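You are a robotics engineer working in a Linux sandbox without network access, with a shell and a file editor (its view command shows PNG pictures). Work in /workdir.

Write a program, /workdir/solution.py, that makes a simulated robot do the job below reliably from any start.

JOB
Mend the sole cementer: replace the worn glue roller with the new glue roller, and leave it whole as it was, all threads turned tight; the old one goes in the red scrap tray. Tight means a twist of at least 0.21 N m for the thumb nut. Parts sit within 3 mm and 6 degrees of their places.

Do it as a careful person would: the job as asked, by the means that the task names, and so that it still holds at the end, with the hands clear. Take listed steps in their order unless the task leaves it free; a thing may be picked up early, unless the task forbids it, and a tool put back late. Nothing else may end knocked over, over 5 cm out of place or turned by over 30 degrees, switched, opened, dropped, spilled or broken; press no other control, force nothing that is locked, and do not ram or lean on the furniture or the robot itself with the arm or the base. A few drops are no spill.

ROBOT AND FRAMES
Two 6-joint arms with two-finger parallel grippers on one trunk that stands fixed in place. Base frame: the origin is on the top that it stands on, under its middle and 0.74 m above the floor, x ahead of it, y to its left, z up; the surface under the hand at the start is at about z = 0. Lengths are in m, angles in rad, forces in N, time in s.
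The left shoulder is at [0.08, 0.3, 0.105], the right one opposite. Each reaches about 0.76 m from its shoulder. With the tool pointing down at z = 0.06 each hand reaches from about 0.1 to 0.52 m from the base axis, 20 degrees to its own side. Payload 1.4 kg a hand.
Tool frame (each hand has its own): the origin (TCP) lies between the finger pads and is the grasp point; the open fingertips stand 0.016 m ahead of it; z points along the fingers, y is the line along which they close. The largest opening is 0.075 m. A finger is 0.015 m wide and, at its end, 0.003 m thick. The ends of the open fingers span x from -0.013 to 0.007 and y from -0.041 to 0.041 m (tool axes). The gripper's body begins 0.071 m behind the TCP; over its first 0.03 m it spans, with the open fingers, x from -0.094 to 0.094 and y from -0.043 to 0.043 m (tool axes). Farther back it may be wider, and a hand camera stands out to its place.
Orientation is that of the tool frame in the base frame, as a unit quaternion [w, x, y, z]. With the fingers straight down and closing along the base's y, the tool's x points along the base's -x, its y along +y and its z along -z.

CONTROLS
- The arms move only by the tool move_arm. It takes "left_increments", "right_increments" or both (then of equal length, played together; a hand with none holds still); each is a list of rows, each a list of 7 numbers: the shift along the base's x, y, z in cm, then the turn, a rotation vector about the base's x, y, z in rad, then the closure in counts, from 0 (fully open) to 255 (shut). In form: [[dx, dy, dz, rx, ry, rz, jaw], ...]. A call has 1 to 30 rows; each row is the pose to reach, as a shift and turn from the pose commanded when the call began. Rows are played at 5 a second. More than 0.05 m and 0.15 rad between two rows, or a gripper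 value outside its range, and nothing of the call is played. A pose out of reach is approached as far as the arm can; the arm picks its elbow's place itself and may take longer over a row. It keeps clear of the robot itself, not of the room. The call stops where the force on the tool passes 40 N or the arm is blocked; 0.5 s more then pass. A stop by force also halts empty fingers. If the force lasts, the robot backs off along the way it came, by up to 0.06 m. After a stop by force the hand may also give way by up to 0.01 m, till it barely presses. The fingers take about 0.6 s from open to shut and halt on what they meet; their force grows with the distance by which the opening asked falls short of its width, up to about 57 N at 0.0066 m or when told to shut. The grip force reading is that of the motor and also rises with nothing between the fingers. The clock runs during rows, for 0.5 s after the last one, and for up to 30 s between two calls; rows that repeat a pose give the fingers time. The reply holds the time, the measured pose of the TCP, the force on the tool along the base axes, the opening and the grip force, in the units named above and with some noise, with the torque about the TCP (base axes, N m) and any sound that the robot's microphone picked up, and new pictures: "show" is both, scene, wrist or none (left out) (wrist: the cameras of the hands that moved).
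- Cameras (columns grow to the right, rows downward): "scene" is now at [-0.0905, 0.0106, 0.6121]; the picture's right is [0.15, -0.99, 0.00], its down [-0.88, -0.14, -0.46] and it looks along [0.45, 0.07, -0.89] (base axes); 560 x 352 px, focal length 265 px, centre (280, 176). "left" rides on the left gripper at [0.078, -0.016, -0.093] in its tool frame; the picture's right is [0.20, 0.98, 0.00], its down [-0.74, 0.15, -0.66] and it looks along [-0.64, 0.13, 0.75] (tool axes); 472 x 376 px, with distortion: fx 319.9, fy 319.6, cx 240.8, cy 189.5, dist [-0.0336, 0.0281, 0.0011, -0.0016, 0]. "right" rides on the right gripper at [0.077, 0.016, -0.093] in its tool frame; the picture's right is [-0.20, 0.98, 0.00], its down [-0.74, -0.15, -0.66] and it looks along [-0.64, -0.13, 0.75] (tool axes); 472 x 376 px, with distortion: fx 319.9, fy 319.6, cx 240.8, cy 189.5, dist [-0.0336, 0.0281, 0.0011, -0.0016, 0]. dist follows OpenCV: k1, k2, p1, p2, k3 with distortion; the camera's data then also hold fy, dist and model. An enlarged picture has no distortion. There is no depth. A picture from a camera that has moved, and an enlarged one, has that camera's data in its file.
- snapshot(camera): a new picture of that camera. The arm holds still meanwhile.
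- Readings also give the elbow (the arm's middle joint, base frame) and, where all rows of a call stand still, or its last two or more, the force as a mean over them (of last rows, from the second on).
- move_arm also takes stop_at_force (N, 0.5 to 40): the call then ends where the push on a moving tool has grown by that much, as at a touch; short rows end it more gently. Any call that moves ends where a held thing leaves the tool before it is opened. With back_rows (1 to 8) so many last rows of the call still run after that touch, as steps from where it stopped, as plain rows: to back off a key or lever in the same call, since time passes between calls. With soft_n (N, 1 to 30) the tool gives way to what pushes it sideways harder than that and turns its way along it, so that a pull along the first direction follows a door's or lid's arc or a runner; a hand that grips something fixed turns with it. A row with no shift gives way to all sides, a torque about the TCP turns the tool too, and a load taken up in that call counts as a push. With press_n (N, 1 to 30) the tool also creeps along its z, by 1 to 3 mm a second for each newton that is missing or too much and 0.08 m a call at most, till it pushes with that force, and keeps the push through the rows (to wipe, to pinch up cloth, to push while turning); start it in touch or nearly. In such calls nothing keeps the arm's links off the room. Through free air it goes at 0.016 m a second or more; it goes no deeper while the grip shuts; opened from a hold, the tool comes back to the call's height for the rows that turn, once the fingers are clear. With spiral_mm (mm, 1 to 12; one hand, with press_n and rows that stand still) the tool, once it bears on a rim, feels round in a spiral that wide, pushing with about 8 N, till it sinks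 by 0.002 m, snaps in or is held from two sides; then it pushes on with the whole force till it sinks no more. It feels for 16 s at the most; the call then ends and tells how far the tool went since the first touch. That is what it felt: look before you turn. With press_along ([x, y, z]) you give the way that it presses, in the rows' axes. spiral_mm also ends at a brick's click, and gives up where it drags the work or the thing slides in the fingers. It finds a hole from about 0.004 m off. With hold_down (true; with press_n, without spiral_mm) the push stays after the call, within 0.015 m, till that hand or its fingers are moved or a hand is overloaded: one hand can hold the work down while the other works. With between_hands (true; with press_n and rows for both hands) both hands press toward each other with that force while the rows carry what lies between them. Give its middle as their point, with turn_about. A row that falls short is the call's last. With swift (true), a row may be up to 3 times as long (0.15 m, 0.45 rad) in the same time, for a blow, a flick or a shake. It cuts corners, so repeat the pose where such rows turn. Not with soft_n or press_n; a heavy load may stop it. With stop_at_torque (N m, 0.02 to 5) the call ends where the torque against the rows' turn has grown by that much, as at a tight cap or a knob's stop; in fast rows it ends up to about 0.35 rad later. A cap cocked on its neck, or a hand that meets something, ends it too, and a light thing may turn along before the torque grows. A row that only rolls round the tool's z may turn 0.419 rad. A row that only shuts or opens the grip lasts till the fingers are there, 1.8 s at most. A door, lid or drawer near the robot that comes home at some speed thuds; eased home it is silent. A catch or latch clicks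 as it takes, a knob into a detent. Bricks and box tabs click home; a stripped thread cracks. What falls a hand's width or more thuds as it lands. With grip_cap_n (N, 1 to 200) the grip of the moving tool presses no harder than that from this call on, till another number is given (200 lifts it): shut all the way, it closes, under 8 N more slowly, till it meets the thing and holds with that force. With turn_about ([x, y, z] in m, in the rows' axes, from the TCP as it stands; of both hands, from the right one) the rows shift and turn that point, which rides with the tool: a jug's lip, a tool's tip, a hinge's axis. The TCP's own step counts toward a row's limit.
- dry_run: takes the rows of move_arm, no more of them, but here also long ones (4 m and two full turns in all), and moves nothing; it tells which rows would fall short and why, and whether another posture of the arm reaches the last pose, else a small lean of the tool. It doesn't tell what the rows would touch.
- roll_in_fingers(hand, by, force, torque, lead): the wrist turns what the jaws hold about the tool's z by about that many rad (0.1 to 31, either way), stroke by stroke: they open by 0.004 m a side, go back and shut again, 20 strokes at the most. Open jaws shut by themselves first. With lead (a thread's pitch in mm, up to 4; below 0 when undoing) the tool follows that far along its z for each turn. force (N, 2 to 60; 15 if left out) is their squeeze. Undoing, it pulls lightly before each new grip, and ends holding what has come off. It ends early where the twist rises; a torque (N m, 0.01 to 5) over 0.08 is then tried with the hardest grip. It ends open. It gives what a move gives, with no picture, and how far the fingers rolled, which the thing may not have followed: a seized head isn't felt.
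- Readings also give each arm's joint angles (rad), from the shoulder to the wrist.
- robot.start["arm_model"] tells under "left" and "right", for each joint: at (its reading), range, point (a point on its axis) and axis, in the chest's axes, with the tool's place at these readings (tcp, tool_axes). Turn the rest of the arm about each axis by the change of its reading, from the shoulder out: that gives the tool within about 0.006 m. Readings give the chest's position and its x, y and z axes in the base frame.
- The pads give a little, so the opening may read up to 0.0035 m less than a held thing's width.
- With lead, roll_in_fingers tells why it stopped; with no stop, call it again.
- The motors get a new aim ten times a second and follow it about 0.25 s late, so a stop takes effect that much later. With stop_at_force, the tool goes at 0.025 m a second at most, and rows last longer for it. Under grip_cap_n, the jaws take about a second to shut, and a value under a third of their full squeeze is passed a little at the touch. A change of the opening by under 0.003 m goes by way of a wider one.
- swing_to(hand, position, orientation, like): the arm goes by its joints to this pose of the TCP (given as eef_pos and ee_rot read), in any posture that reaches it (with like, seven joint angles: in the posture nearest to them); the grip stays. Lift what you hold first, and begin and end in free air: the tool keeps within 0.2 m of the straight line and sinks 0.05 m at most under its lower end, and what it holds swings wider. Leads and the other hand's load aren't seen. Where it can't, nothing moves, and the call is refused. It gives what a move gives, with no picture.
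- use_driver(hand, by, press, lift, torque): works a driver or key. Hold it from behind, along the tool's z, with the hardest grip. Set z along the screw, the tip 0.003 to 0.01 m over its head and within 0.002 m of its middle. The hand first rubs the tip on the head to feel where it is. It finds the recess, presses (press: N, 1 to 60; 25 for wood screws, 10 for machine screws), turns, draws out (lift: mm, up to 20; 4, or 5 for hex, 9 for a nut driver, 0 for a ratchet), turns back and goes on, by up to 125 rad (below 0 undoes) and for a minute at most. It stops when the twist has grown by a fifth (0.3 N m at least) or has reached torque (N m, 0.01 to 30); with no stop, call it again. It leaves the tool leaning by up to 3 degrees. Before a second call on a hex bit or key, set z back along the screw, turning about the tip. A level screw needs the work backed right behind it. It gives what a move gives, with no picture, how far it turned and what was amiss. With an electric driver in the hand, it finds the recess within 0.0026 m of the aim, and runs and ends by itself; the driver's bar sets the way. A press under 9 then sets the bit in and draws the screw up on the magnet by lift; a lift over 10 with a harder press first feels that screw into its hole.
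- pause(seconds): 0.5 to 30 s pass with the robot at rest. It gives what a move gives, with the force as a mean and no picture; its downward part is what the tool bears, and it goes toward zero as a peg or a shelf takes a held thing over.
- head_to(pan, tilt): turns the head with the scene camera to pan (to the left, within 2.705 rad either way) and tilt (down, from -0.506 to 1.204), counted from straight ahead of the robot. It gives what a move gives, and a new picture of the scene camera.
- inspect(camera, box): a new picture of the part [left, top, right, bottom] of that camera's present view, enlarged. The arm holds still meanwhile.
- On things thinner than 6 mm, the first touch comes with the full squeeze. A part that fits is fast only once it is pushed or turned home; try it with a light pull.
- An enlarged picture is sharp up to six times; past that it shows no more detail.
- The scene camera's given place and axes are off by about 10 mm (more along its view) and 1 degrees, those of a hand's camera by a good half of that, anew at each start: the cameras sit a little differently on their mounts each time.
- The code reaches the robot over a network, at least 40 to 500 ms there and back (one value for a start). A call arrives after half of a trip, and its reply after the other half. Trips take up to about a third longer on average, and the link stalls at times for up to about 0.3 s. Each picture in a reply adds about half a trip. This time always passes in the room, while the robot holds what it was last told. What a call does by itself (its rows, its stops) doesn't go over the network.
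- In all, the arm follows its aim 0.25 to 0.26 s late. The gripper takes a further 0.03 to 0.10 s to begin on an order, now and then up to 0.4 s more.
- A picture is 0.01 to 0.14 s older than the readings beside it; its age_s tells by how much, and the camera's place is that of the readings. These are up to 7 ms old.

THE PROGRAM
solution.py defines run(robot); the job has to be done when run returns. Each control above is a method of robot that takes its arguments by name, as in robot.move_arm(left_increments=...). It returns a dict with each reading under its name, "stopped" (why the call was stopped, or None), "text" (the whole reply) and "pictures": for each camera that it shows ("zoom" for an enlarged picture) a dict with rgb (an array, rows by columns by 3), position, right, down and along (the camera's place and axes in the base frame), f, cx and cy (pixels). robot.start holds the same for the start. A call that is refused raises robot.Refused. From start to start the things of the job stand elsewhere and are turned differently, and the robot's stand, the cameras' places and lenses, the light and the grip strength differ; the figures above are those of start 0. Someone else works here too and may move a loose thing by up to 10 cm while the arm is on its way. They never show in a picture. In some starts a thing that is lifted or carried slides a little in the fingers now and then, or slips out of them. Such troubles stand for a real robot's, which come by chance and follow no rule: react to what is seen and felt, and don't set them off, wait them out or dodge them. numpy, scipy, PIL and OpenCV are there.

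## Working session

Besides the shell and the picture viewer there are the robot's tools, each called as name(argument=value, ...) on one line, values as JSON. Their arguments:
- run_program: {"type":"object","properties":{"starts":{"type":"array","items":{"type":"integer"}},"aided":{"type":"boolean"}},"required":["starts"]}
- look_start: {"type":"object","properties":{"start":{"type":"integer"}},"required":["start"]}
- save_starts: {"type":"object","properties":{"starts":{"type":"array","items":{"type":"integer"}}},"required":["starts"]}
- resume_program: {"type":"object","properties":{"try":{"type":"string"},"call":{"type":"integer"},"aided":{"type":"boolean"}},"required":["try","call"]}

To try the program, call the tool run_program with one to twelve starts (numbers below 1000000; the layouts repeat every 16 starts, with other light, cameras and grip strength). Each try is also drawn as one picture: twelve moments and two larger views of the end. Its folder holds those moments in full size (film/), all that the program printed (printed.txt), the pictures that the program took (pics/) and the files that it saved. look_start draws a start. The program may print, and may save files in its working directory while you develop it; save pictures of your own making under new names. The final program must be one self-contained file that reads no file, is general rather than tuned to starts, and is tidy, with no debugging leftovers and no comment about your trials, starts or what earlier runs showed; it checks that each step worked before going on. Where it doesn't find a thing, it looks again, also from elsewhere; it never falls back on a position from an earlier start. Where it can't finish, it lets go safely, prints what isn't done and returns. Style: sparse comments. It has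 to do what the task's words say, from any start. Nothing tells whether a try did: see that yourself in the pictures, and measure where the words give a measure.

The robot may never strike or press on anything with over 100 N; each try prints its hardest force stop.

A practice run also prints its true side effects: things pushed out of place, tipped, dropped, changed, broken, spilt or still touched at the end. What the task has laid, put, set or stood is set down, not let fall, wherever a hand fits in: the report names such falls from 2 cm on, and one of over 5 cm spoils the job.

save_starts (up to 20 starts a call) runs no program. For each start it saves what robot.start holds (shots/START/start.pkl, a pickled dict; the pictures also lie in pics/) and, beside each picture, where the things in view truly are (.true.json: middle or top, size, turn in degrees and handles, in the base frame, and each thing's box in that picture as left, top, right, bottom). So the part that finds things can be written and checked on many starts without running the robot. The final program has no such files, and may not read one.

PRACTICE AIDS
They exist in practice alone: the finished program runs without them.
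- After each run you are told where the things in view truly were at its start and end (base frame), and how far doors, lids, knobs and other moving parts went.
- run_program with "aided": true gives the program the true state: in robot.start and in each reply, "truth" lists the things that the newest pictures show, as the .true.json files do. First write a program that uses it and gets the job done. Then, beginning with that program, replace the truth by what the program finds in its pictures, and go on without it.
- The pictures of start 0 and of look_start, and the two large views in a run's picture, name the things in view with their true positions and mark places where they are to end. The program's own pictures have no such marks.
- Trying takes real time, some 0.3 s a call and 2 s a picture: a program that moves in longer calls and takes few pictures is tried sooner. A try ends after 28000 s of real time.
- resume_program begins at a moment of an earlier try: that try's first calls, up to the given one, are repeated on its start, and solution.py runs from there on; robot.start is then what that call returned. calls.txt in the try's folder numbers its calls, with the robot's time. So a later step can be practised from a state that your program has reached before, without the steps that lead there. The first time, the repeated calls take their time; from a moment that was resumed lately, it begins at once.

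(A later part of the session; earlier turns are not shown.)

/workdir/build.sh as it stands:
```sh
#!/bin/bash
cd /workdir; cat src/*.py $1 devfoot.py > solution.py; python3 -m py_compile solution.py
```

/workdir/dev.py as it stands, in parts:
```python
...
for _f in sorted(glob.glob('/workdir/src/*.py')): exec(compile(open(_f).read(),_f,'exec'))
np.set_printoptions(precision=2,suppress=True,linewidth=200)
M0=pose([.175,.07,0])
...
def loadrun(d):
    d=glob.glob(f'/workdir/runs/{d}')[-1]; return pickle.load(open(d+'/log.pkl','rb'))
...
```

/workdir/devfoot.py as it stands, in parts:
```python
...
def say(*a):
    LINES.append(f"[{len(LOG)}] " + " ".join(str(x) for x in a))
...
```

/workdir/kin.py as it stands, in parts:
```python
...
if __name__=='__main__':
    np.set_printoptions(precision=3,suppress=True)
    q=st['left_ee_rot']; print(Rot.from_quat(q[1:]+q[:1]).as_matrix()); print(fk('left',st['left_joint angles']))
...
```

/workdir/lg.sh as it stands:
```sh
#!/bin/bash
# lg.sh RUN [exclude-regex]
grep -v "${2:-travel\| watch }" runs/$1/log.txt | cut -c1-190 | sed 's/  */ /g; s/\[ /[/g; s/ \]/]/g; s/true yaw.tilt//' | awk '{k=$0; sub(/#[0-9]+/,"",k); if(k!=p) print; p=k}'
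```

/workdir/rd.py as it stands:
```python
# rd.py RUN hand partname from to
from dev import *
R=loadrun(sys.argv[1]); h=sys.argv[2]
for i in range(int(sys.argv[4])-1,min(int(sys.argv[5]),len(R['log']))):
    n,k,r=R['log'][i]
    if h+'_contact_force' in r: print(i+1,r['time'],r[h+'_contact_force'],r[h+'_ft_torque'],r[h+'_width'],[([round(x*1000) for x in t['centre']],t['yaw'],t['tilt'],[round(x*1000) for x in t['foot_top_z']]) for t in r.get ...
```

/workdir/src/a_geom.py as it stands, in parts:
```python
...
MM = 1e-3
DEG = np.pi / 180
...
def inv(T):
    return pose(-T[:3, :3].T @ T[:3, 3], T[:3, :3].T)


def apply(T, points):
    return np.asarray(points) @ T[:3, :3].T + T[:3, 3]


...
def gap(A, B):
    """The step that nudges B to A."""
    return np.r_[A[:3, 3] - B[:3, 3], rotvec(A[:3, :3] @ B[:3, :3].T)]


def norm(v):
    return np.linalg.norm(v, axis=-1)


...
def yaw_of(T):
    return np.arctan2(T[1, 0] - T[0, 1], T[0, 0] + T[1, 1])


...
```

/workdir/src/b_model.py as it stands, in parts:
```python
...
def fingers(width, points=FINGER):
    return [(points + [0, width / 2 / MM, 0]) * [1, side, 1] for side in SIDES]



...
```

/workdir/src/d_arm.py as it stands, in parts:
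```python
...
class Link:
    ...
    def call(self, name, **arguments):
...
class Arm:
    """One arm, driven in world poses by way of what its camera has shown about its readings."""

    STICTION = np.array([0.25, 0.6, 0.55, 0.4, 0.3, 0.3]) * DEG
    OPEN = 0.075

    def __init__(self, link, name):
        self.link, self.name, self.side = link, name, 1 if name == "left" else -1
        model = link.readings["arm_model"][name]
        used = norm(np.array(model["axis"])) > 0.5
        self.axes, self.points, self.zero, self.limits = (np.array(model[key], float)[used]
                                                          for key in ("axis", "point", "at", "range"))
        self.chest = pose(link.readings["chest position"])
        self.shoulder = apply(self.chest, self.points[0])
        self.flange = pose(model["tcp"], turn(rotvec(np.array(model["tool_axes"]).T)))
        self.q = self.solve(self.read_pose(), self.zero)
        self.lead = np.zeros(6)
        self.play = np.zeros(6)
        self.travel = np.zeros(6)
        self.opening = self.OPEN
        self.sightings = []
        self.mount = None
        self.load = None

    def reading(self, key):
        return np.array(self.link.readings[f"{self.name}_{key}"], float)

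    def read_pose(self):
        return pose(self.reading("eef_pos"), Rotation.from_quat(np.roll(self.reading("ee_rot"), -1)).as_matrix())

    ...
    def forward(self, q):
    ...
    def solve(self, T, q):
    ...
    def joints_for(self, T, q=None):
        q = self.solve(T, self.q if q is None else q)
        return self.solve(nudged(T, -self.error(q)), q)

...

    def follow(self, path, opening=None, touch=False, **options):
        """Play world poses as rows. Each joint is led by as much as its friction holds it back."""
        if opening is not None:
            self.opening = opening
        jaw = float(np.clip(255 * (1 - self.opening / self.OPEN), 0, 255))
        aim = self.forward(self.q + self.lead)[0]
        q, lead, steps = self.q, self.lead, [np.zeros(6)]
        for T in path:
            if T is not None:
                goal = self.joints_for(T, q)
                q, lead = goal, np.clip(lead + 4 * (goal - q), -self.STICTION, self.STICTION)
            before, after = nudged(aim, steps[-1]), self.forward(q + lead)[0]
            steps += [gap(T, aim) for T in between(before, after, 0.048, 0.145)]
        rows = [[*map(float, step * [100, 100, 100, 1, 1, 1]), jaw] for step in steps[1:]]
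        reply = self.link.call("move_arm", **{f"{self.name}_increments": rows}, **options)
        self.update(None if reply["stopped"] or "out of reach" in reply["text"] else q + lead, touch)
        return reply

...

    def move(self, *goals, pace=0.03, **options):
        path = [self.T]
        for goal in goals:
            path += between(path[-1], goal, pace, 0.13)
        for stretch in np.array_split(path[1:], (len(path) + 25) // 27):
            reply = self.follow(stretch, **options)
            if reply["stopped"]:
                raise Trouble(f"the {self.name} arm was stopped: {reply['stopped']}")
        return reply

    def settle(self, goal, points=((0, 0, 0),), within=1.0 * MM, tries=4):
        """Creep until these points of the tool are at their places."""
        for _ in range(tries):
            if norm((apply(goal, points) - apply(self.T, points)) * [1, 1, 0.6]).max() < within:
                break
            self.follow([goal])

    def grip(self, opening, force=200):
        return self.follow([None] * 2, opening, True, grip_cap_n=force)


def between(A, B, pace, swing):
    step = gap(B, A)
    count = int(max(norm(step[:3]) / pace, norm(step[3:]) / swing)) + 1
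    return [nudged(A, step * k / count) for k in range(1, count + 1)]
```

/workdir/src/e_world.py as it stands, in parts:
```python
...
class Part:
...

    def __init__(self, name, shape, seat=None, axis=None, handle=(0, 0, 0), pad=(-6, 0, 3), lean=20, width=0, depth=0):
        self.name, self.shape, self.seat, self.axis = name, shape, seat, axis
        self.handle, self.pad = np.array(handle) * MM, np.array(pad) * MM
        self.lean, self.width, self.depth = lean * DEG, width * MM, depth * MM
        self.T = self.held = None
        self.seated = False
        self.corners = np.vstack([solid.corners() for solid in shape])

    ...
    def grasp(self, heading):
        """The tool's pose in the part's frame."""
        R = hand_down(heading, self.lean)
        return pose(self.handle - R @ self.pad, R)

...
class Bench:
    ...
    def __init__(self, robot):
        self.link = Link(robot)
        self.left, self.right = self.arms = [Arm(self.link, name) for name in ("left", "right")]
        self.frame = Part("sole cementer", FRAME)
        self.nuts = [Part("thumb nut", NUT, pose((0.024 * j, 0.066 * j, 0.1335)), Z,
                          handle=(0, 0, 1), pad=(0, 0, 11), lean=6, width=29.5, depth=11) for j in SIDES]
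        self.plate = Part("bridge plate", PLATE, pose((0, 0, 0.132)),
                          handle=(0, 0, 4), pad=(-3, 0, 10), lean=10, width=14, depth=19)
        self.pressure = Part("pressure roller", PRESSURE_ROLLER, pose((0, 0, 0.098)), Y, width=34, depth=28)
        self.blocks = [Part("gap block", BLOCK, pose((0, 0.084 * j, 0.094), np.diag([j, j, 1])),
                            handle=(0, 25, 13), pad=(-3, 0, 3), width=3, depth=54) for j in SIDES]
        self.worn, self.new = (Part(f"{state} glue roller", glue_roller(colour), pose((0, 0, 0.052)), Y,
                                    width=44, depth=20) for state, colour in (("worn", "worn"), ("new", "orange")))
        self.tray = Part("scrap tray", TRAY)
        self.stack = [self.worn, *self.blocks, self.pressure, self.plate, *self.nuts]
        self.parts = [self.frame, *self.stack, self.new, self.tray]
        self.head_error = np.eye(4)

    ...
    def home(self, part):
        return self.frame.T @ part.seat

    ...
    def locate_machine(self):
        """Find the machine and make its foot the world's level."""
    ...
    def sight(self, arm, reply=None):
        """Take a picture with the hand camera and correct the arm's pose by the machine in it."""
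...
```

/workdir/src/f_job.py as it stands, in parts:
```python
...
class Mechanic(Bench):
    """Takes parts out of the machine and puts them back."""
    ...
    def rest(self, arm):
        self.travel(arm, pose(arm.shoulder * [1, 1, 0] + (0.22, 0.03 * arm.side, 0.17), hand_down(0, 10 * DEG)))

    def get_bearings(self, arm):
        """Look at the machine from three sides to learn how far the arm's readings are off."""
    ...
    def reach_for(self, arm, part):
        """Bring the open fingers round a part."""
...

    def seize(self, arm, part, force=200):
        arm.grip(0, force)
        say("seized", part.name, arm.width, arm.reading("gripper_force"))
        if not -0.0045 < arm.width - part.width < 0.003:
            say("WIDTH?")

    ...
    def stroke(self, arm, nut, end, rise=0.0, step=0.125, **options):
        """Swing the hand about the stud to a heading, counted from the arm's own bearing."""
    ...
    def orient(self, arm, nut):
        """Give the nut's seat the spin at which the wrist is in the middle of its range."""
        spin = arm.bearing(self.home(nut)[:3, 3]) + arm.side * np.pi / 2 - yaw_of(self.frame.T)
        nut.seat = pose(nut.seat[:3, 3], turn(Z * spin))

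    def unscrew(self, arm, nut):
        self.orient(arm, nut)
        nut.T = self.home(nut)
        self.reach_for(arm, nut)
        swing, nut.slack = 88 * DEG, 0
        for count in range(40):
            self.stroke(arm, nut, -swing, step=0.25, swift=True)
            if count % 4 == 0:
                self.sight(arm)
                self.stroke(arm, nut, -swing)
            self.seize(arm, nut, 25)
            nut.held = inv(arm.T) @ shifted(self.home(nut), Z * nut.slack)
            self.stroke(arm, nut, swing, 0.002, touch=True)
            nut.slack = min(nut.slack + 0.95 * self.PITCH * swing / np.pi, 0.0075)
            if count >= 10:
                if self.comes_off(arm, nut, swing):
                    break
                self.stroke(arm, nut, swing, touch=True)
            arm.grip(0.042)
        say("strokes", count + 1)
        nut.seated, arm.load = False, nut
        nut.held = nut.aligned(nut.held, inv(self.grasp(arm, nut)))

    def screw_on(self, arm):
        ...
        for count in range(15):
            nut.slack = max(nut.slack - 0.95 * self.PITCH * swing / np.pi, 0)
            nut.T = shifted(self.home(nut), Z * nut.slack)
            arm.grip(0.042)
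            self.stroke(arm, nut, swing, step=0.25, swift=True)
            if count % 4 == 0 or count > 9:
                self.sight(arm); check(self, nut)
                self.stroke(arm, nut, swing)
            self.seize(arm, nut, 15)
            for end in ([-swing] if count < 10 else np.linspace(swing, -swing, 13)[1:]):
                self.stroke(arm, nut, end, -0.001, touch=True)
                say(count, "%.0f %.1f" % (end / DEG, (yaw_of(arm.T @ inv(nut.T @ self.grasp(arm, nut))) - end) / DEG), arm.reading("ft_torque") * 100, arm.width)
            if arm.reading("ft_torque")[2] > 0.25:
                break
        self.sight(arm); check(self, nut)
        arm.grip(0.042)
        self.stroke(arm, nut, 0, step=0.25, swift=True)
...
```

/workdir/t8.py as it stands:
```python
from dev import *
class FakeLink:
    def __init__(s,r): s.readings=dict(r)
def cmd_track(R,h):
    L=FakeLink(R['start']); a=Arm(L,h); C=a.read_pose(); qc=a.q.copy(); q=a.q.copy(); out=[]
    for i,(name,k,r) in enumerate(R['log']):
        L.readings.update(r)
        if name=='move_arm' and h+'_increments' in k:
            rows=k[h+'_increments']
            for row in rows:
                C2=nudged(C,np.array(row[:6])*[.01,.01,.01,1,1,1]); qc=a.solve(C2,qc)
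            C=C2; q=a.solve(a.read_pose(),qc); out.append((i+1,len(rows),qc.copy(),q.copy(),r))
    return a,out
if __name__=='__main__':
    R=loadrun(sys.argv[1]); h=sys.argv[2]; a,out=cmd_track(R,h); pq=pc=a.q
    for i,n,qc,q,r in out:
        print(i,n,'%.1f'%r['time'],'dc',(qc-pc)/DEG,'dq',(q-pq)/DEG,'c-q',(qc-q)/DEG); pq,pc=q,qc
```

```bash
cd /workdir && cat > t12.py <<'E'
from t8 import *
A=loadrun('011_start6'); B=loadrun('013_start6'); A['log']=A['log']+B['log']
rows={}
for R in (A,loadrun('011_start1')):
  for h in ('left','right'):
    a,out=cmd_track(R,h); pq=a.q; base=[]; D=[]
    for i,n,qc,q,r in out:
        if r['stopped']: break
        T,J=a.forward(q); e=qc-q-np.clip((q-pq)/(.2*DEG),-1,1)*np.array([.29,.33,.42,.25,.28,.32])*DEG; big=abs(q-pq)>.3*DEG; pq=q
        w=r[h+'_width']*1e3; g=r[h+'_gripper_force']>40
        nm={3:'gap block',14:'bridge plate',34:'pressure roller',43:'glue roller'}.get(round(w)) if g else None
        if r[h+'_gripper_force']<5: base.append(e)
        if nm:
            ts=[t for t in r.get('truth') or [] if nm in t['name']]
            if ts:
                t=min(ts,key=lambda t:norm(t['centre']-T[:3,3])); z=t['centre'][2]
                free=z>{'gap block':.149,'bridge plate':.151,'pressure roller':.127,'glue roller':.075}[nm] or (abs(t['centre'][1]-.07)>.15 and t['foot_top_z'][0]>.011)
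                if free: D.append((nm,e,J[2].copy(),big))
    b=np.mean(base,0)
    for nm,e,l,big in D: rows.setdefault(nm,[]).append((e-b,l,big))
for nm,r in rows.items():
    e,l,big=map(np.array,zip(*r)); w=.3+big
    print(nm,len(r),'w/K',(w*e*l).sum(0)/(w*l*l).sum(0),'lever',np.sqrt((l*l).mean(0))*1e3,'mean|e|',abs(e).mean(0)/DEG)
E
sed -i 's/precision=2/precision=3/' dev.py; python3 t12.py; sed -i 's/precision=3/precision=2/' dev.py; python3 rd.py 013_start6 right pressure 154 170
```

```text
bridge plate 4 w/K [   nan  0.033  0.02   0.245 -0.757 -4.577] lever [  0.    240.751 261.531  13.335   2.238   0.822] mean|e| [0.199 0.386 0.526 0.354 0.18  0.259]
glue roller 15 w/K [   nan  0.035  0.062  0.191  0.222 -0.673] lever [  0.    273.627 282.804  37.203  14.881   1.823] mean|e| [0.251 0.776 1.006 0.424 0.311 0.246]
gap block 13 w/K [   nan  0.     0.022  0.271  0.389 -0.372] lever [  0.    219.573 284.817  43.152  16.928   2.014] mean|e| [0.153 0.189 0.562 0.616 0.428 0.166]
pressure roller 9 w/K [   nan  0.041  0.062  0.465  0.406 -0.524] lever [  0.    351.003 294.672  44.653  15.042   2.33 ] mean|e| [0.218 1.003 1.038 1.137 0.414 0.238]
154 774.8 [-2.6, -0.2, 6.6] [-0.02, -0.23, -0.03] 0.0515 [([173, -164, 17], -91.0, 11, [-3, 37])]
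156 775.9 [-4.1, -0.8, 10.5] [-0.17, -0.18, -0.05] 0.0515 [([173, -164, 17], -91.0, 11, [-3, 37])]
157 776.7 [-6.6, -2.4, 12.3] [-0.14, -0.33, -0.06] 0.0512 [([173, -164, 17], -91.0, 11, [-3, 37])]
158 777.5 [-4.8, -3.0, 14.1] [-0.07, -0.38, -0.13] 0.0512 [([173, -164, 17], -91.0, 11, [-3, 37])]
159 778.2 [-6.8, -3.5, 16.9] [-0.17, -0.46, -0.13] 0.051 [([173, -164, 17], -91.0, 11, [-3, 37])]
160 779.4 [-4.1, -3.2, 17.6] [-0.26, -0.02, -0.04] 0.0336 [([174, -164, 17], -91.0, 11, [-3, 37])]
161 780.4 [-2.2, -0.9, -6.0] [0.03, 0.11, -0.03] 0.0336 [([174, -164, 17], -91.0, 11, [-3, 37])]
163 785.1 [-1.2, -9.1, -5.6] [0.15, 0.01, 0.03] 0.0336 [([188, 58, 145], -90.0, 13, [121, 169])]
166 786.8 [3.1, 5.7, -0.5] [-0.08, 0.01, 0.01] 0.0336 [([176, 80, 138], -90.0, 11, [116, 160])]
167 787.6 [0.8, 3.9, -3.7] [0.04, -0.07, -0.02] 0.0336 [([174, 75, 137], -90.0, 11, [117, 157])]
168 788.4 [1.9, 3.8, -3.5] [0.04, -0.02, -0.01] 0.0336 [([173, 73, 137], -90.0, 11, [117, 157])]
169 789.2 [0.0, 0.2, -5.6] [0.02, -0.02, -0.02] 0.0336 [([172, 71, 138], -90.0, 10, [117, 158])]
170 789.9 [1.0, 4.8, -1.4] [-0.06, 0.0, -0.06] 0.0336 [([171, 70, 133], -90.0, 10, [113, 153])]/workdir/t12.py:23: RuntimeWarning: invalid value encountered in divide
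  print(nm,len(r),'w/K',(w*e*l).sum(0)/(w*l*l).sum(0),'lever',np.sqrt((l*l).mean(0))*1e3,'mean|e|',abs(e).mean(0)/DEG)
```

```bash
cd /workdir
python3 - <<'E'
s=open('src/d_arm.py').read()
s=s.replace('''    STICTION = np.array([0.25, 0.6, 0.55, 0.4, 0.3, 0.3]) * DEG
''','''    STICTION = np.array([0.28, 0.42, 0.45, 0.3, 0.28, 0.3]) * DEG
    STIFFNESS = np.array([80, 80, 80, 10, 10, 10])
''')
s=s.replace('''        self.q = self.solve(self.read_pose(), self.zero)
        self.lead = np.zeros(6)
''','''        self.q = self.aim = self.solve(self.read_pose(), self.zero)
        self.bias = np.zeros(6)
''')
old=s[s.index("    def follow(self"):s.index("    def move(self")]
new='''    def sag(self, q):
        """How far the joints give under the load."""
        if not self.load:
            return np.zeros(6)
        T, J = self.forward(q)
        lever = T[:3, :3] @ apply(self.load.held, self.load.centroid)
        return self.load.weight * J.T @ np.r_[Z, np.cross(lever, Z)] / self.STIFFNESS

    @property
    def lead(self):
        return self.aim - self.q - self.bias - self.sag(self.q)

    def follow(self, path, **options):
        """Play world poses as rows. Each joint is led by as much as its friction holds it back."""
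        q, lead, aims = self.q, np.clip(self.lead, -self.STICTION, self.STICTION), []
        for T in path:
            goal = self.joints_for(T, q)
            q, lead = goal, np.clip(lead + 3 * (goal - q), -self.STICTION, self.STICTION)
            aims.append(q + lead + self.bias + self.sag(q))
        return self.drive(aims, **options)

    def drive(self, aims, opening=None, touch=False, **options):
        """Send joint aims. Unless the hand may touch something, what they miss is learnt as a bias."""
        if opening is not None:
            self.opening = opening
        jaw = float(np.clip(255 * (1 - self.opening / self.OPEN), 0, 255))
        poses = [self.forward(self.aim)[0]]
        for aim in aims:
            poses += between(poses[-1], self.forward(aim)[0], 0.048, 0.4 if options.get("swift") else 0.145)
        rows = [[*map(float, gap(T, poses[0]) * [100, 100, 100, 1, 1, 1]), jaw] for T in poses[1:]]
        reply = self.link.call("move_arm", **{f"{self.name}_increments": rows}, **options)
        q = self.solve(self.read_pose(), self.reading("joint angles")[self.used])
        self.travel = self.travel + abs(q - self.q)
        self.play = np.clip(self.play + (q - self.q) / (0.25 * DEG), -1, 1)
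        self.q, self.aim = q, aims[-1]
        if reply["stopped"] or "out of reach" in reply["text"]:
            self.aim = q
        elif not touch:
            self.bias = self.bias + 0.8 * (self.lead - np.clip(self.lead, -self.STICTION, self.STICTION))
        return reply

'''
s=s.replace(old,new)
s=s.replace('used = norm(np.array(model["axis"])) > 0.5','self.used = norm(np.array(model["axis"])) > 0.5').replace("float)[used]","float)[self.used]")
s=s.replace('''        for _ in range(tries):
            if norm((apply(goal''','''        bias = self.bias
        for _ in range(tries):
            if norm((apply(goal''').replace('''            self.follow([goal])

    def grip(self, opening, force=200):
        return self.follow([None] * 2, opening, True, grip_cap_n=force)
''','''            self.follow([goal])
            self.bias = np.clip(self.bias, bias - 0.5 * DEG, bias + 0.5 * DEG)

    def grip(self, opening):
        """Let the joints go slack where they are, then move the fingers."""
        return self.drive([self.q + self.bias] * 2, opening, touch=True)
''')
open('src/d_arm.py','w').write(s)

s=open('src/e_world.py').read()
s=s.replace("pad=(-6, 0, 3), lean=20, width=0, depth=0):","pad=(-4, 0, 8), lean=20, width=0, depth=0, weight=0):").replace("        self.T = self.held = None\n","        self.weight, self.centroid = weight, np.mean([solid.centre for solid in shape[:3]], axis=0)\n        self.T = self.held = None\n")
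s=s.replace("depth=19)","depth=19, weight=2)").replace("depth=28)","depth=28, weight=4.3)").replace("depth=54)","depth=54, weight=1.2)").replace("depth=20)","depth=20, weight=3.9)")
open('src/e_world.py','w').write(s)
s=open('src/f_job.py').read()
s=s.replace("def seize(self, arm, part, force=200):\n        arm.grip(0, force)","def seize(self, arm, part):\n        arm.grip(0)").replace("self.seize(arm, nut, 25)","self.seize(arm, nut)").replace("self.seize(arm, nut, 15)","self.seize(arm, nut)")
open('src/f_job.py','w').write(s)
E
cat > exp.py <<'E'

def trial(robot):
    b=Mechanic(robot); b.locate_machine()
    for a,nut in zip(b.arms,b.nuts):
        def yaw():
            ts=[t for t in b.link.readings['truth'] if t['name']=='thumb nut' and (t['centre'][1]>.07)==(a.side>0)]; return ts[0]['yaw'] if ts else None
        def rep(h): say(h,'lag %.1f'%((yaw_of(a.T@inv(nut.T@b.grasp(a,nut)))/DEG)-h),'j6 %.2f'%(a.lead[5]/DEG),'Tz',a.reading('ft_torque')[2],'nut',yaw(),a.width,(apply(a.T,nut.pad)-apply(nut.T,nut.handle))/MM)
        b.get_bearings(a); b.orient(a,nut); nut.T=b.home(nut); nut.slack=0
        b.reach_for(a,nut); b.stroke(a,nut,-40*DEG,step=.25,swift=True); b.sight(a); b.stroke(a,nut,-40*DEG); b.seize(a,nut)
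        for h in (-38,-36,-34,-30,-20,0,30,80): b.stroke(a,nut,h*DEG,touch=True); rep(h)
        if a.side>0:
            for h in (50,20,0,-10,-20,-25): b.stroke(a,nut,h*DEG,touch=True); rep(h)
        else:
            r=b.stroke(a,nut,-80*DEG,touch=True,stop_at_torque=.12); rep(-80); say(r['text'][:600])
        a.grip(.042); b.stroke(a,nut,70*DEG,step=.25,swift=True); b.sight(a); b.stroke(a,nut,70*DEG); b.seize(a,nut)
        for h in range(66,-80,-4):
            r=b.stroke(a,nut,h*DEG,touch=True); rep(h)
            if h%20==10: r=a.drive([a.aim]*4,touch=True); rep(h)
            if r['stopped'] or 'crack' in r['text'] or a.reading('ft_torque')[2]>1.0: break
        a.grip(.042); b.stroke(a,nut,0); b.rest(a)
E
./build.sh exp.py
```

```text
(no output)
```

run_program(starts=[2,3], aided=true)

```text
start 2: the program ran to its end; ended at 154 s after 107 calls; force stops 0; side effects: none; picture: runs/014_start2/film.png
truly, at the start (base frame, m): new glue roller middle [0.269, -0.206, 0.03], turned -90.0 degrees; bridge plate middle [0.175, 0.07, 0.132], turned -90.0 degrees; gap block middle [0.175, -0.014, 0.094], turned -90.0 degrees; gap block middle [0.175, 0.154, 0.094], turned 90.0 degrees; thumb nut middle [0.151, 0.004, 0.134], turned -90.0 degrees; thumb nut middle [0.199, 0.136, 0.134], turned -90.0 degrees; worn glue roller middle [0.175, 0.074, 0.052], turned -90.0 degrees; red scrap tray top [0.272, 0.414, 0.004], turned -79.0 degrees; leaflet middle [0.521, 0.185, 0.133], turned -95.0 degrees; scrap tray middle [0.272, 0.414, 0.018], turned -79.0 degrees
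truly, at the end (base frame, m): new glue roller middle [0.269, -0.206, 0.03], turned -90.0 degrees; bridge plate middle [0.175, 0.07, 0.132], turned -90.0 degrees; gap block middle [0.175, -0.014, 0.094], turned -90.0 degrees; gap block middle [0.175, 0.154, 0.094], turned 90.0 degrees; thumb nut middle [0.151, 0.004, 0.133], turned -140.0 degrees; thumb nut middle [0.199, 0.136, 0.133], turned -139.0 degrees; worn glue roller middle [0.175, 0.074, 0.052], turned -90.0 degrees; red scrap tray top [0.272, 0.414, 0.004], turned -79.0 degrees; scrap tray middle [0.272, 0.414, 0.018], turned -79.0 degrees; leaflet middle [0.521, 0.185, 0.133], turned -95.0 degrees; heel block middle [-0.05, 0.29, 0.032], turned 179.0 degrees

start 3: the program ran to its end; ended at 158 s after 114 calls; force stops 0; side effects: none; picture: runs/014_start3/film.png
truly, at the start (base frame, m): new glue roller middle [0.269, -0.206, 0.03], turned -90.0 degrees; bridge plate middle [0.175, 0.07, 0.132], turned -90.0 degrees; gap block middle [0.175, -0.014, 0.094], turned -90.0 degrees; gap block middle [0.175, 0.154, 0.094], turned 90.0 degrees; thumb nut middle [0.151, 0.004, 0.134], turned -90.0 degrees; thumb nut middle [0.199, 0.136, 0.134], turned -90.0 degrees; worn glue roller middle [0.175, 0.074, 0.052], turned -90.0 degrees; red scrap tray top [0.286, 0.376, 0.004], turned -89.0 degrees; scrap tray middle [0.286, 0.376, 0.018], turned -89.0 degrees; leaflet middle [0.52, 0.029, 0.133], turned -97.0 degrees
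truly, at the end (base frame, m): new glue roller middle [0.269, -0.206, 0.03], turned -90.0 degrees; bridge plate middle [0.175, 0.07, 0.132], turned -90.0 degrees; gap block middle [0.175, -0.014, 0.094], turned -90.0 degrees; gap block middle [0.175, 0.154, 0.094], turned 90.0 degrees; thumb nut middle [0.151, 0.004, 0.133], turned -140.0 degrees; thumb nut middle [0.199, 0.136, 0.133], turned -139.0 degrees; worn glue roller middle [0.175, 0.074, 0.052], turned -90.0 degrees; red scrap tray top [0.286, 0.376, 0.004], turned -89.0 degrees; scrap tray middle [0.286, 0.376, 0.018], turned -89.0 degrees; heel block middle [-0.05, 0.29, 0.032], turned 179.0 degrees; leaflet middle [0.52, 0.029, 0.133], turned -97.0 degrees
```

```bash
cd /workdir; ls; ls runs; wc -l src/*.py devfoot.py
```

```text
__pycache__
base0.py
build.sh
crop.py
dev.py
devfoot.py
exp.py
kin.py
lg.sh
mont.py
pics
rd.py
res.py
resume.py
runs
shots
show.py
solution.py
src
start0
t1.py
t10.py
t11.py
t12.py
t2.py
t3.py
t4.py
t5.py
t6.py
t7.py
t8.py
t9.py
tmp
002_start1
003_start13
004_start0
005_start0
005_start11
005_start13
005_start6
009_start1
009_start2
009_start3
009_start4
010_start6
011_start1
011_start6
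012_start6
013_start6
014_start2
014_start3
  181 src/a_geom.py
   54 src/b_model.py
  211 src/c_vision.py
  212 src/d_arm.py
  237 src/e_world.py
  294 src/f_job.py
   67 devfoot.py
 1256 total
```

```bash
cd /workdir; ./lg.sh 014_start2 "travel\| sight " | cut -c1-220 | tail -70; echo; ./lg.sh 014_start3 "travel\| sight " | cut -c1-220 | tail -70
```

```text
[30] -10 lag 0.6 j6 -0.91 Tz 0.1 nut -59.0 0.0286 [-0.9 0.8 -1.4]
[31] -20 lag 0.8 j6 -1.10 Tz 0.11 nut -69.0 0.0286 [-0.7 1.1 -1.3]
[32] -25 lag 0.5 j6 -0.85 Tz 0.08 nut -75.0 0.0286 [-0.7 1.1 -1.3]
[37] seized thumb nut 0.0284 55.6
[38] 66 lag 0.9 j6 -1.12 Tz 0.09 nut -78.0 0.0284 [-0.7 -0. 0.4]
[39] 62 lag 0.9 j6 -1.10 Tz 0.04 nut -82.0 0.0284 [-0.9 0.1 0.3]
[40] 58 lag 1.0 j6 -1.17 Tz 0.1 nut -86.0 0.0284 [-1.2 0.3 0.1]
[41] 54 lag 1.3 j6 -1.50 Tz 0.13 nut -90.0 0.0284 [-1.1 0.3 0.2]
[42] 50 lag 1.2 j6 -1.29 Tz 0.16 nut -94.0 0.0284 [-1.1 0.4 0.1]
[43] 50 lag 1.2 j6 -1.35 Tz 0.09 nut -94.0 0.0284 [-1.2 0.3 0.1]
[44] 46 lag 1.8 j6 -1.92 Tz 0.15 nut -97.0 0.0284 [-1. 0.3 0.1]
[45] 42 lag 1.9 j6 -1.99 Tz 0.15 nut -101.0 0.0284 [-0.6 0.5 -0.3]
[46] 38 lag 2.0 j6 -2.05 Tz 0.19 nut -105.0 0.0284 [-0.6 0.5 -0.3]
[47] 34 lag 2.5 j6 -2.23 Tz 0.31 nut -108.0 0.0284 [-0.6 0.4 -0.3]
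[48] 30 lag 3.1 j6 -2.91 Tz 0.4 nut -112.0 0.0284 [-0.7 0.4 -0.1]
[49] 30 lag 2.9 j6 -2.67 Tz 0.31 nut -112.0 0.0284 [-0.7 0.3 -0.1]
[50] 26 lag 3.5 j6 -3.26 Tz 0.44 nut -115.0 0.0284 [-0.7 0.4 -0.1]
[51] 22 lag 4.1 j6 -3.78 Tz 0.51 nut -119.0 0.0284 [-0.8 0.3 -0.1]
[52] 18 lag 4.6 j6 -4.30 Tz 0.63 nut -122.0 0.0284 [-0.7 0.3 -0.1]
[53] 14 lag 5.3 j6 -4.87 Tz 0.64 nut -125.0 0.0284 [-0.9 0.2 -0.]
[54] 10 lag 5.6 j6 -5.11 Tz 0.75 nut -129.0 0.0284 [-0.9 0.3 -0.]
[55] 10 lag 5.1 j6 -4.63 Tz 0.67 nut -130.0 0.0284 [-0.6 0.4 -0.2]
[56] 6 lag 6.1 j6 -5.53 Tz 0.81 nut -132.0 0.0284 [-0.7 0.5 -0.3]
[57] 2 lag 6.8 j6 -6.16 Tz 0.92 nut -135.0 0.0284 [-0.7 0.6 -0.4]
[58] -2 lag 7.3 j6 -6.65 Tz 1.01 nut -138.0 0.0286 [-0.4 0.7 -0.3]
[62] mount right 0.92 [7.8 3.2 -6. -0.1 -0.3 0.3]
[76] seized thumb nut 0.0282 56.1
[77] -38 lag -1.1 j6 -1.47 Tz -0.07 nut -89.0 0.0282 [-0.4 -0. 0.1]
[78] -36 lag -1.0 j6 -1.32 Tz -0.08 nut -87.0 0.0282 [-0.1 -0.3 -0.1]
[79] -34 lag -0.9 j6 -1.17 Tz -0.11 nut -85.0 0.0282 [-0. -0.3 -0.1]
[80] -30 lag -0.9 j6 -1.15 Tz -0.1 nut -81.0 0.0282 [-0.2 -0.3 -0.]
[81] -20 lag -0.8 j6 -1.10 Tz -0.09 nut -71.0 0.0282 [-0.2 -0.4 0.2]
[82] 0 lag -0.7 j6 -0.99 Tz -0.08 nut -50.0 0.0282 [-0.4 -0.3 0.2]
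[83] 30 lag -0.9 j6 -1.13 Tz -0.1 nut -20.0 0.0282 [-0.6 -0.3 0.8]
[84] 80 lag -0.9 j6 -1.38 Tz -0.1 nut 30.0 0.0282 [-1.4 -0.4 1.1]
[85] >> move_arm stopped in row 21 (right hand): the torque grew by the amount asked; the commanded pose is now the measured one ['stopped in row 21 (right hand): the torque grew by the a
[85] -80 lag 29.2 j6 -0.34 Tz -0.09 nut -99.0 0.0279 [-0.5 -0.5 -0.2]
[85] time: 123.8
left_eef_pos: [0.2859, 0.3053, 0.1653]
left_ee_rot: [0.066, 0.025, 0.997, -0.009]
left_contact_force: [-0.7, 0.6, 0.0]
left_ft_torque: [-0.02, 0.0, -0.05]
left_width: 0.0425
left_gripper_force: 0.0
left_joint angles: [-0.028, -0.115, 0.0, 1.759, 1.367, 1.545, -0.075]
left_elbow: [0.049, 0.2999, 0.367]
right_eef_pos: [0.1502, 0.0109, 0.1485]
right_ee_rot: [0.068, -0.222, 0.972, 0.022]
right_contact_force: [-1.7, -1.2, 0.3]
right_ft_torque: [-0.19, -0.09, -0.09]
right_width: 0.0279
right_gripper_force: 56.3
right_joint angles: [1.241, 0.22, 0.0, 1.471, 1.342, 1.663, 0.787]
right_elbo
[90] seized thumb nut 0.0273 56.4
[91] 66 lag 2.3 j6 2.58 Tz 0.24 nut -101.0 0.0273 [-0. -0.3 -1.3]
[92] 62 lag 2.7 j6 2.86 Tz 0.24 nut -105.0 0.0273 [-0.1 -0.3 -1.2]
[93] 58 lag 2.9 j6 2.99 Tz 0.41 nut -109.0 0.0273 [-0.2 -0.3 -1.5]
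[94] 54 lag 3.3 j6 3.37 Tz 0.37 nut -112.0 0.0273 [-0.1 -0.2 -1.5]
[95] 50 lag 3.7 j6 3.82 Tz 0.43 nut -116.0 0.0273 [0.2 -0.2 -1.7]
[96] 50 lag 3.2 j6 3.23 Tz 0.47 nut -117.0 0.0273 [0.3 -0.2 -1.7]
[97] 46 lag 4.5 j6 4.37 Tz 0.57 nut -119.0 0.0273 [0.2 -0.1 -1.6]
[98] 42 lag 4.6 j6 4.53 Tz 0.65 nut -123.0 0.0273 [0.1 -0.1 -1.7]
[99] 38 lag 5.2 j6 5.06 Tz 0.78 nut -127.0 0.0273 [-0. -0.1 -1.6]
[100] 34 lag 6.1 j6 5.93 Tz 0.81 nut -130.0 0.0273 [0.2 -0.1 -1.6]
[101] 30 lag 6.2 j6 6.00 Tz 0.98 nut -133.0 0.0273 [0.3 0. -1.7]
[102] 30 lag 5.6 j6 5.45 Tz 0.79 nut -134.0 0.0273 [0.3 0. -1.6]
[103] 26 lag 6.9 j6 6.62 Tz 0.94 nut -137.0 0.0273 [0.3 -0.1 -1.6]
[104] 22 lag 7.3 j6 7.01 Tz 1.15 nut -140.0 0.0273 [0.6 -0.2 -1.4]
[107] real 204 cpu 11

[33] -20 lag 0.0 j6 -0.59 Tz 0.08 nut -70.0 0.0286 [-0.4 0.8 -0.4]
[34] -25 lag 0.4 j6 -0.77 Tz 0.08 nut -74.0 0.0286 [-0.2 0.8 -0.3]
[39] seized thumb nut 0.0284 58.9
[40] 66 lag 0.7 j6 -0.91 Tz 0.08 nut -78.0 0.0284 [0.3 0.6 -0.3]
[41] 62 lag 0.7 j6 -0.83 Tz 0.09 nut -82.0 0.0284 [0.4 1. -0.3]
[42] 58 lag 0.9 j6 -1.06 Tz 0.12 nut -86.0 0.0284 [0.6 0.9 -0.4]
[43] 54 lag 1.1 j6 -1.19 Tz 0.12 nut -90.0 0.0284 [0.6 0.8 -0.5]
[44] 50 lag 1.3 j6 -1.39 Tz 0.2 nut -94.0 0.0284 [0.6 0.8 -0.5]
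[45] 50 lag 1.2 j6 -1.32 Tz 0.12 nut -94.0 0.0284 [0.5 0.7 -0.4]
[46] 46 lag 1.6 j6 -1.63 Tz 0.13 nut -97.0 0.0284 [0.6 0.6 -0.5]
[47] 42 lag 1.8 j6 -1.91 Tz 0.18 nut -101.0 0.0284 [0.5 0.6 -0.4]
[48] 38 lag 2.1 j6 -2.22 Tz 0.26 nut -105.0 0.0284 [0.7 0.5 -0.3]
[49] 34 lag 2.4 j6 -2.52 Tz 0.3 nut -108.0 0.0284 [0.8 0.6 -0.2]
[50] 30 lag 3.0 j6 -2.91 Tz 0.43 nut -112.0 0.0284 [0.7 0.5 -0.2]
[51] 30 lag 2.6 j6 -2.56 Tz 0.32 nut -112.0 0.0284 [0.8 0.6 -0.2]
[52] 26 lag 3.6 j6 -3.50 Tz 0.52 nut -115.0 0.0284 [0.7 0.4 -0.2]
[53] 22 lag 4.0 j6 -3.91 Tz 0.62 nut -119.0 0.0284 [0.7 0.4 -0.]
[54] 18 lag 4.5 j6 -4.43 Tz 0.67 nut -122.0 0.0284 [0.5 0.1 -0.2]
[55] 14 lag 5.0 j6 -4.76 Tz 0.8 nut -126.0 0.0284 [0.4 -0. -0.2]
[56] 10 lag 6.0 j6 -5.64 Tz 0.86 nut -129.0 0.0284 [0.5 0.1 -0.2]
[57] 10 lag 5.2 j6 -4.90 Tz 0.71 nut -129.0 0.0284 [0.5 0. -0.2]
[58] 6 lag 6.2 j6 -5.87 Tz 0.92 nut -132.0 0.0284 [0.5 0. -0.2]
[59] 2 lag 6.7 j6 -6.37 Tz 0.91 nut -136.0 0.0284 [0.5 -0.1 -0.1]
[60] -2 lag 7.3 j6 -6.78 Tz 1.14 nut -139.0 0.0284 [0.3 -0. -0.1]
[64] mount right 0.88 [8.4 3.9 -10. -0.4 -0.2 0.2]
[82] seized thumb nut 0.028 59.4
[83] -38 lag -0.8 j6 -1.19 Tz -0.11 nut -89.0 0.028 [0.6 1.2 1.2]
[84] -36 lag -1.2 j6 -1.55 Tz -0.17 nut -87.0 0.028 [0.7 1. 1.]
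[85] -34 lag -0.8 j6 -1.09 Tz -0.12 nut -85.0 0.028 [0.8 0.9 1.]
[86] -30 lag -0.8 j6 -1.14 Tz -0.09 nut -81.0 0.028 [0.7 0.9 1.]
[87] -20 lag -0.9 j6 -1.17 Tz -0.1 nut -71.0 0.028 [0.6 1.1 0.8]
[88] 0 lag -0.6 j6 -0.94 Tz -0.12 nut -50.0 0.028 [0.1 1.3 1.1]
[89] 30 lag -0.5 j6 -0.79 Tz -0.07 nut -20.0 0.028 [-0.8 1.3 1.5]
[90] 80 lag -0.3 j6 -0.63 Tz -0.12 nut 31.0 0.0278 [-2. 0.6 1.9]
[91] >> move_arm stopped in row 20 (right hand): the torque grew by the amount asked; the commanded pose is now the measured one ['stopped in row 20 (right hand): the torque grew by the a
[91] -80 lag 32.4 j6 -0.13 Tz -0.09 nut -96.0 0.0278 [0.4 0.6 0.7]
[91] time: 127.2
left_eef_pos: [0.2825, 0.3065, 0.1701]
left_ee_rot: [0.091, -0.011, 0.996, 0.014]
left_contact_force: [-0.1, -0.3, -0.8]
left_ft_torque: [0.02, 0.03, 0.0]
left_width: 0.0424
left_gripper_force: 0.0
left_joint angles: [-0.009, -0.171, 0.0, 1.785, 1.346, 1.599, 0.01]
left_elbow: [0.0348, 0.3002, 0.365]
right_eef_pos: [0.1558, 0.0064, 0.1486]
right_ee_rot: [0.068, -0.259, 0.963, 0.014]
right_contact_force: [-0.4, -0.6, 0.5]
right_ft_torque: [-0.15, 0.0, -0.09]
right_width: 0.0278
right_gripper_force: 57.7
right_joint angles: [1.229, 0.227, 0.0, 1.463, 1.351, 1.667, 0.7]
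right_elbow: [
[96] seized thumb nut 0.0278 59.1
[97] 66 lag 1.7 j6 2.19 Tz 0.18 nut -98.0 0.0278 [1.4 -1.2 -1.]
[98] 62 lag 2.0 j6 2.27 Tz 0.23 nut -102.0 0.0278 [1.3 -1.4 -1.1]
[99] 58 lag 2.6 j6 2.90 Tz 0.26 nut -105.0 0.0278 [1.2 -1.6 -1.2]
[100] 54 lag 2.8 j6 3.03 Tz 0.31 nut -109.0 0.0278 [1.2 -1.7 -1.2]
[101] 50 lag 3.3 j6 3.52 Tz 0.38 nut -112.0 0.0278 [1.1 -1.8 -1.3]
[102] 50 lag 3.1 j6 3.28 Tz 0.32 nut -113.0 0.0278 [1.1 -1.7 -1.2]
[103] 46 lag 3.6 j6 3.79 Tz 0.46 nut -116.0 0.0278 [1. -1.8 -1.2]
[104] 42 lag 4.3 j6 4.40 Tz 0.66 nut -119.0 0.0278 [1.1 -1.8 -1.2]
[105] 38 lag 4.5 j6 4.58 Tz 0.72 nut -123.0 0.0278 [1.1 -1.9 -1.2]
[106] 34 lag 5.1 j6 5.05 Tz 0.72 nut -127.0 0.0278 [0.9 -1.8 -1.3]
[107] 30 lag 5.6 j6 5.51 Tz 0.75 nut -130.0 0.0278 [0.9 -1.9 -1.2]
[108] 30 lag 5.3 j6 5.20 Tz 0.68 nut -130.0 0.0278 [0.8 -1.8 -1.1]
[109] 26 lag 6.4 j6 6.21 Tz 0.89 nut -133.0 0.0278 [0.6 -2.2 -1.]
[110] 22 lag 7.0 j6 6.75 Tz 0.99 nut -136.0 0.0278 [0.5 -2.3 -1.]
[111] 18 lag 7.5 j6 7.22 Tz 1.06 nut -140.0 0.0278 [0.4 -2.3 -1.]
[114] real 205 cpu 11
```

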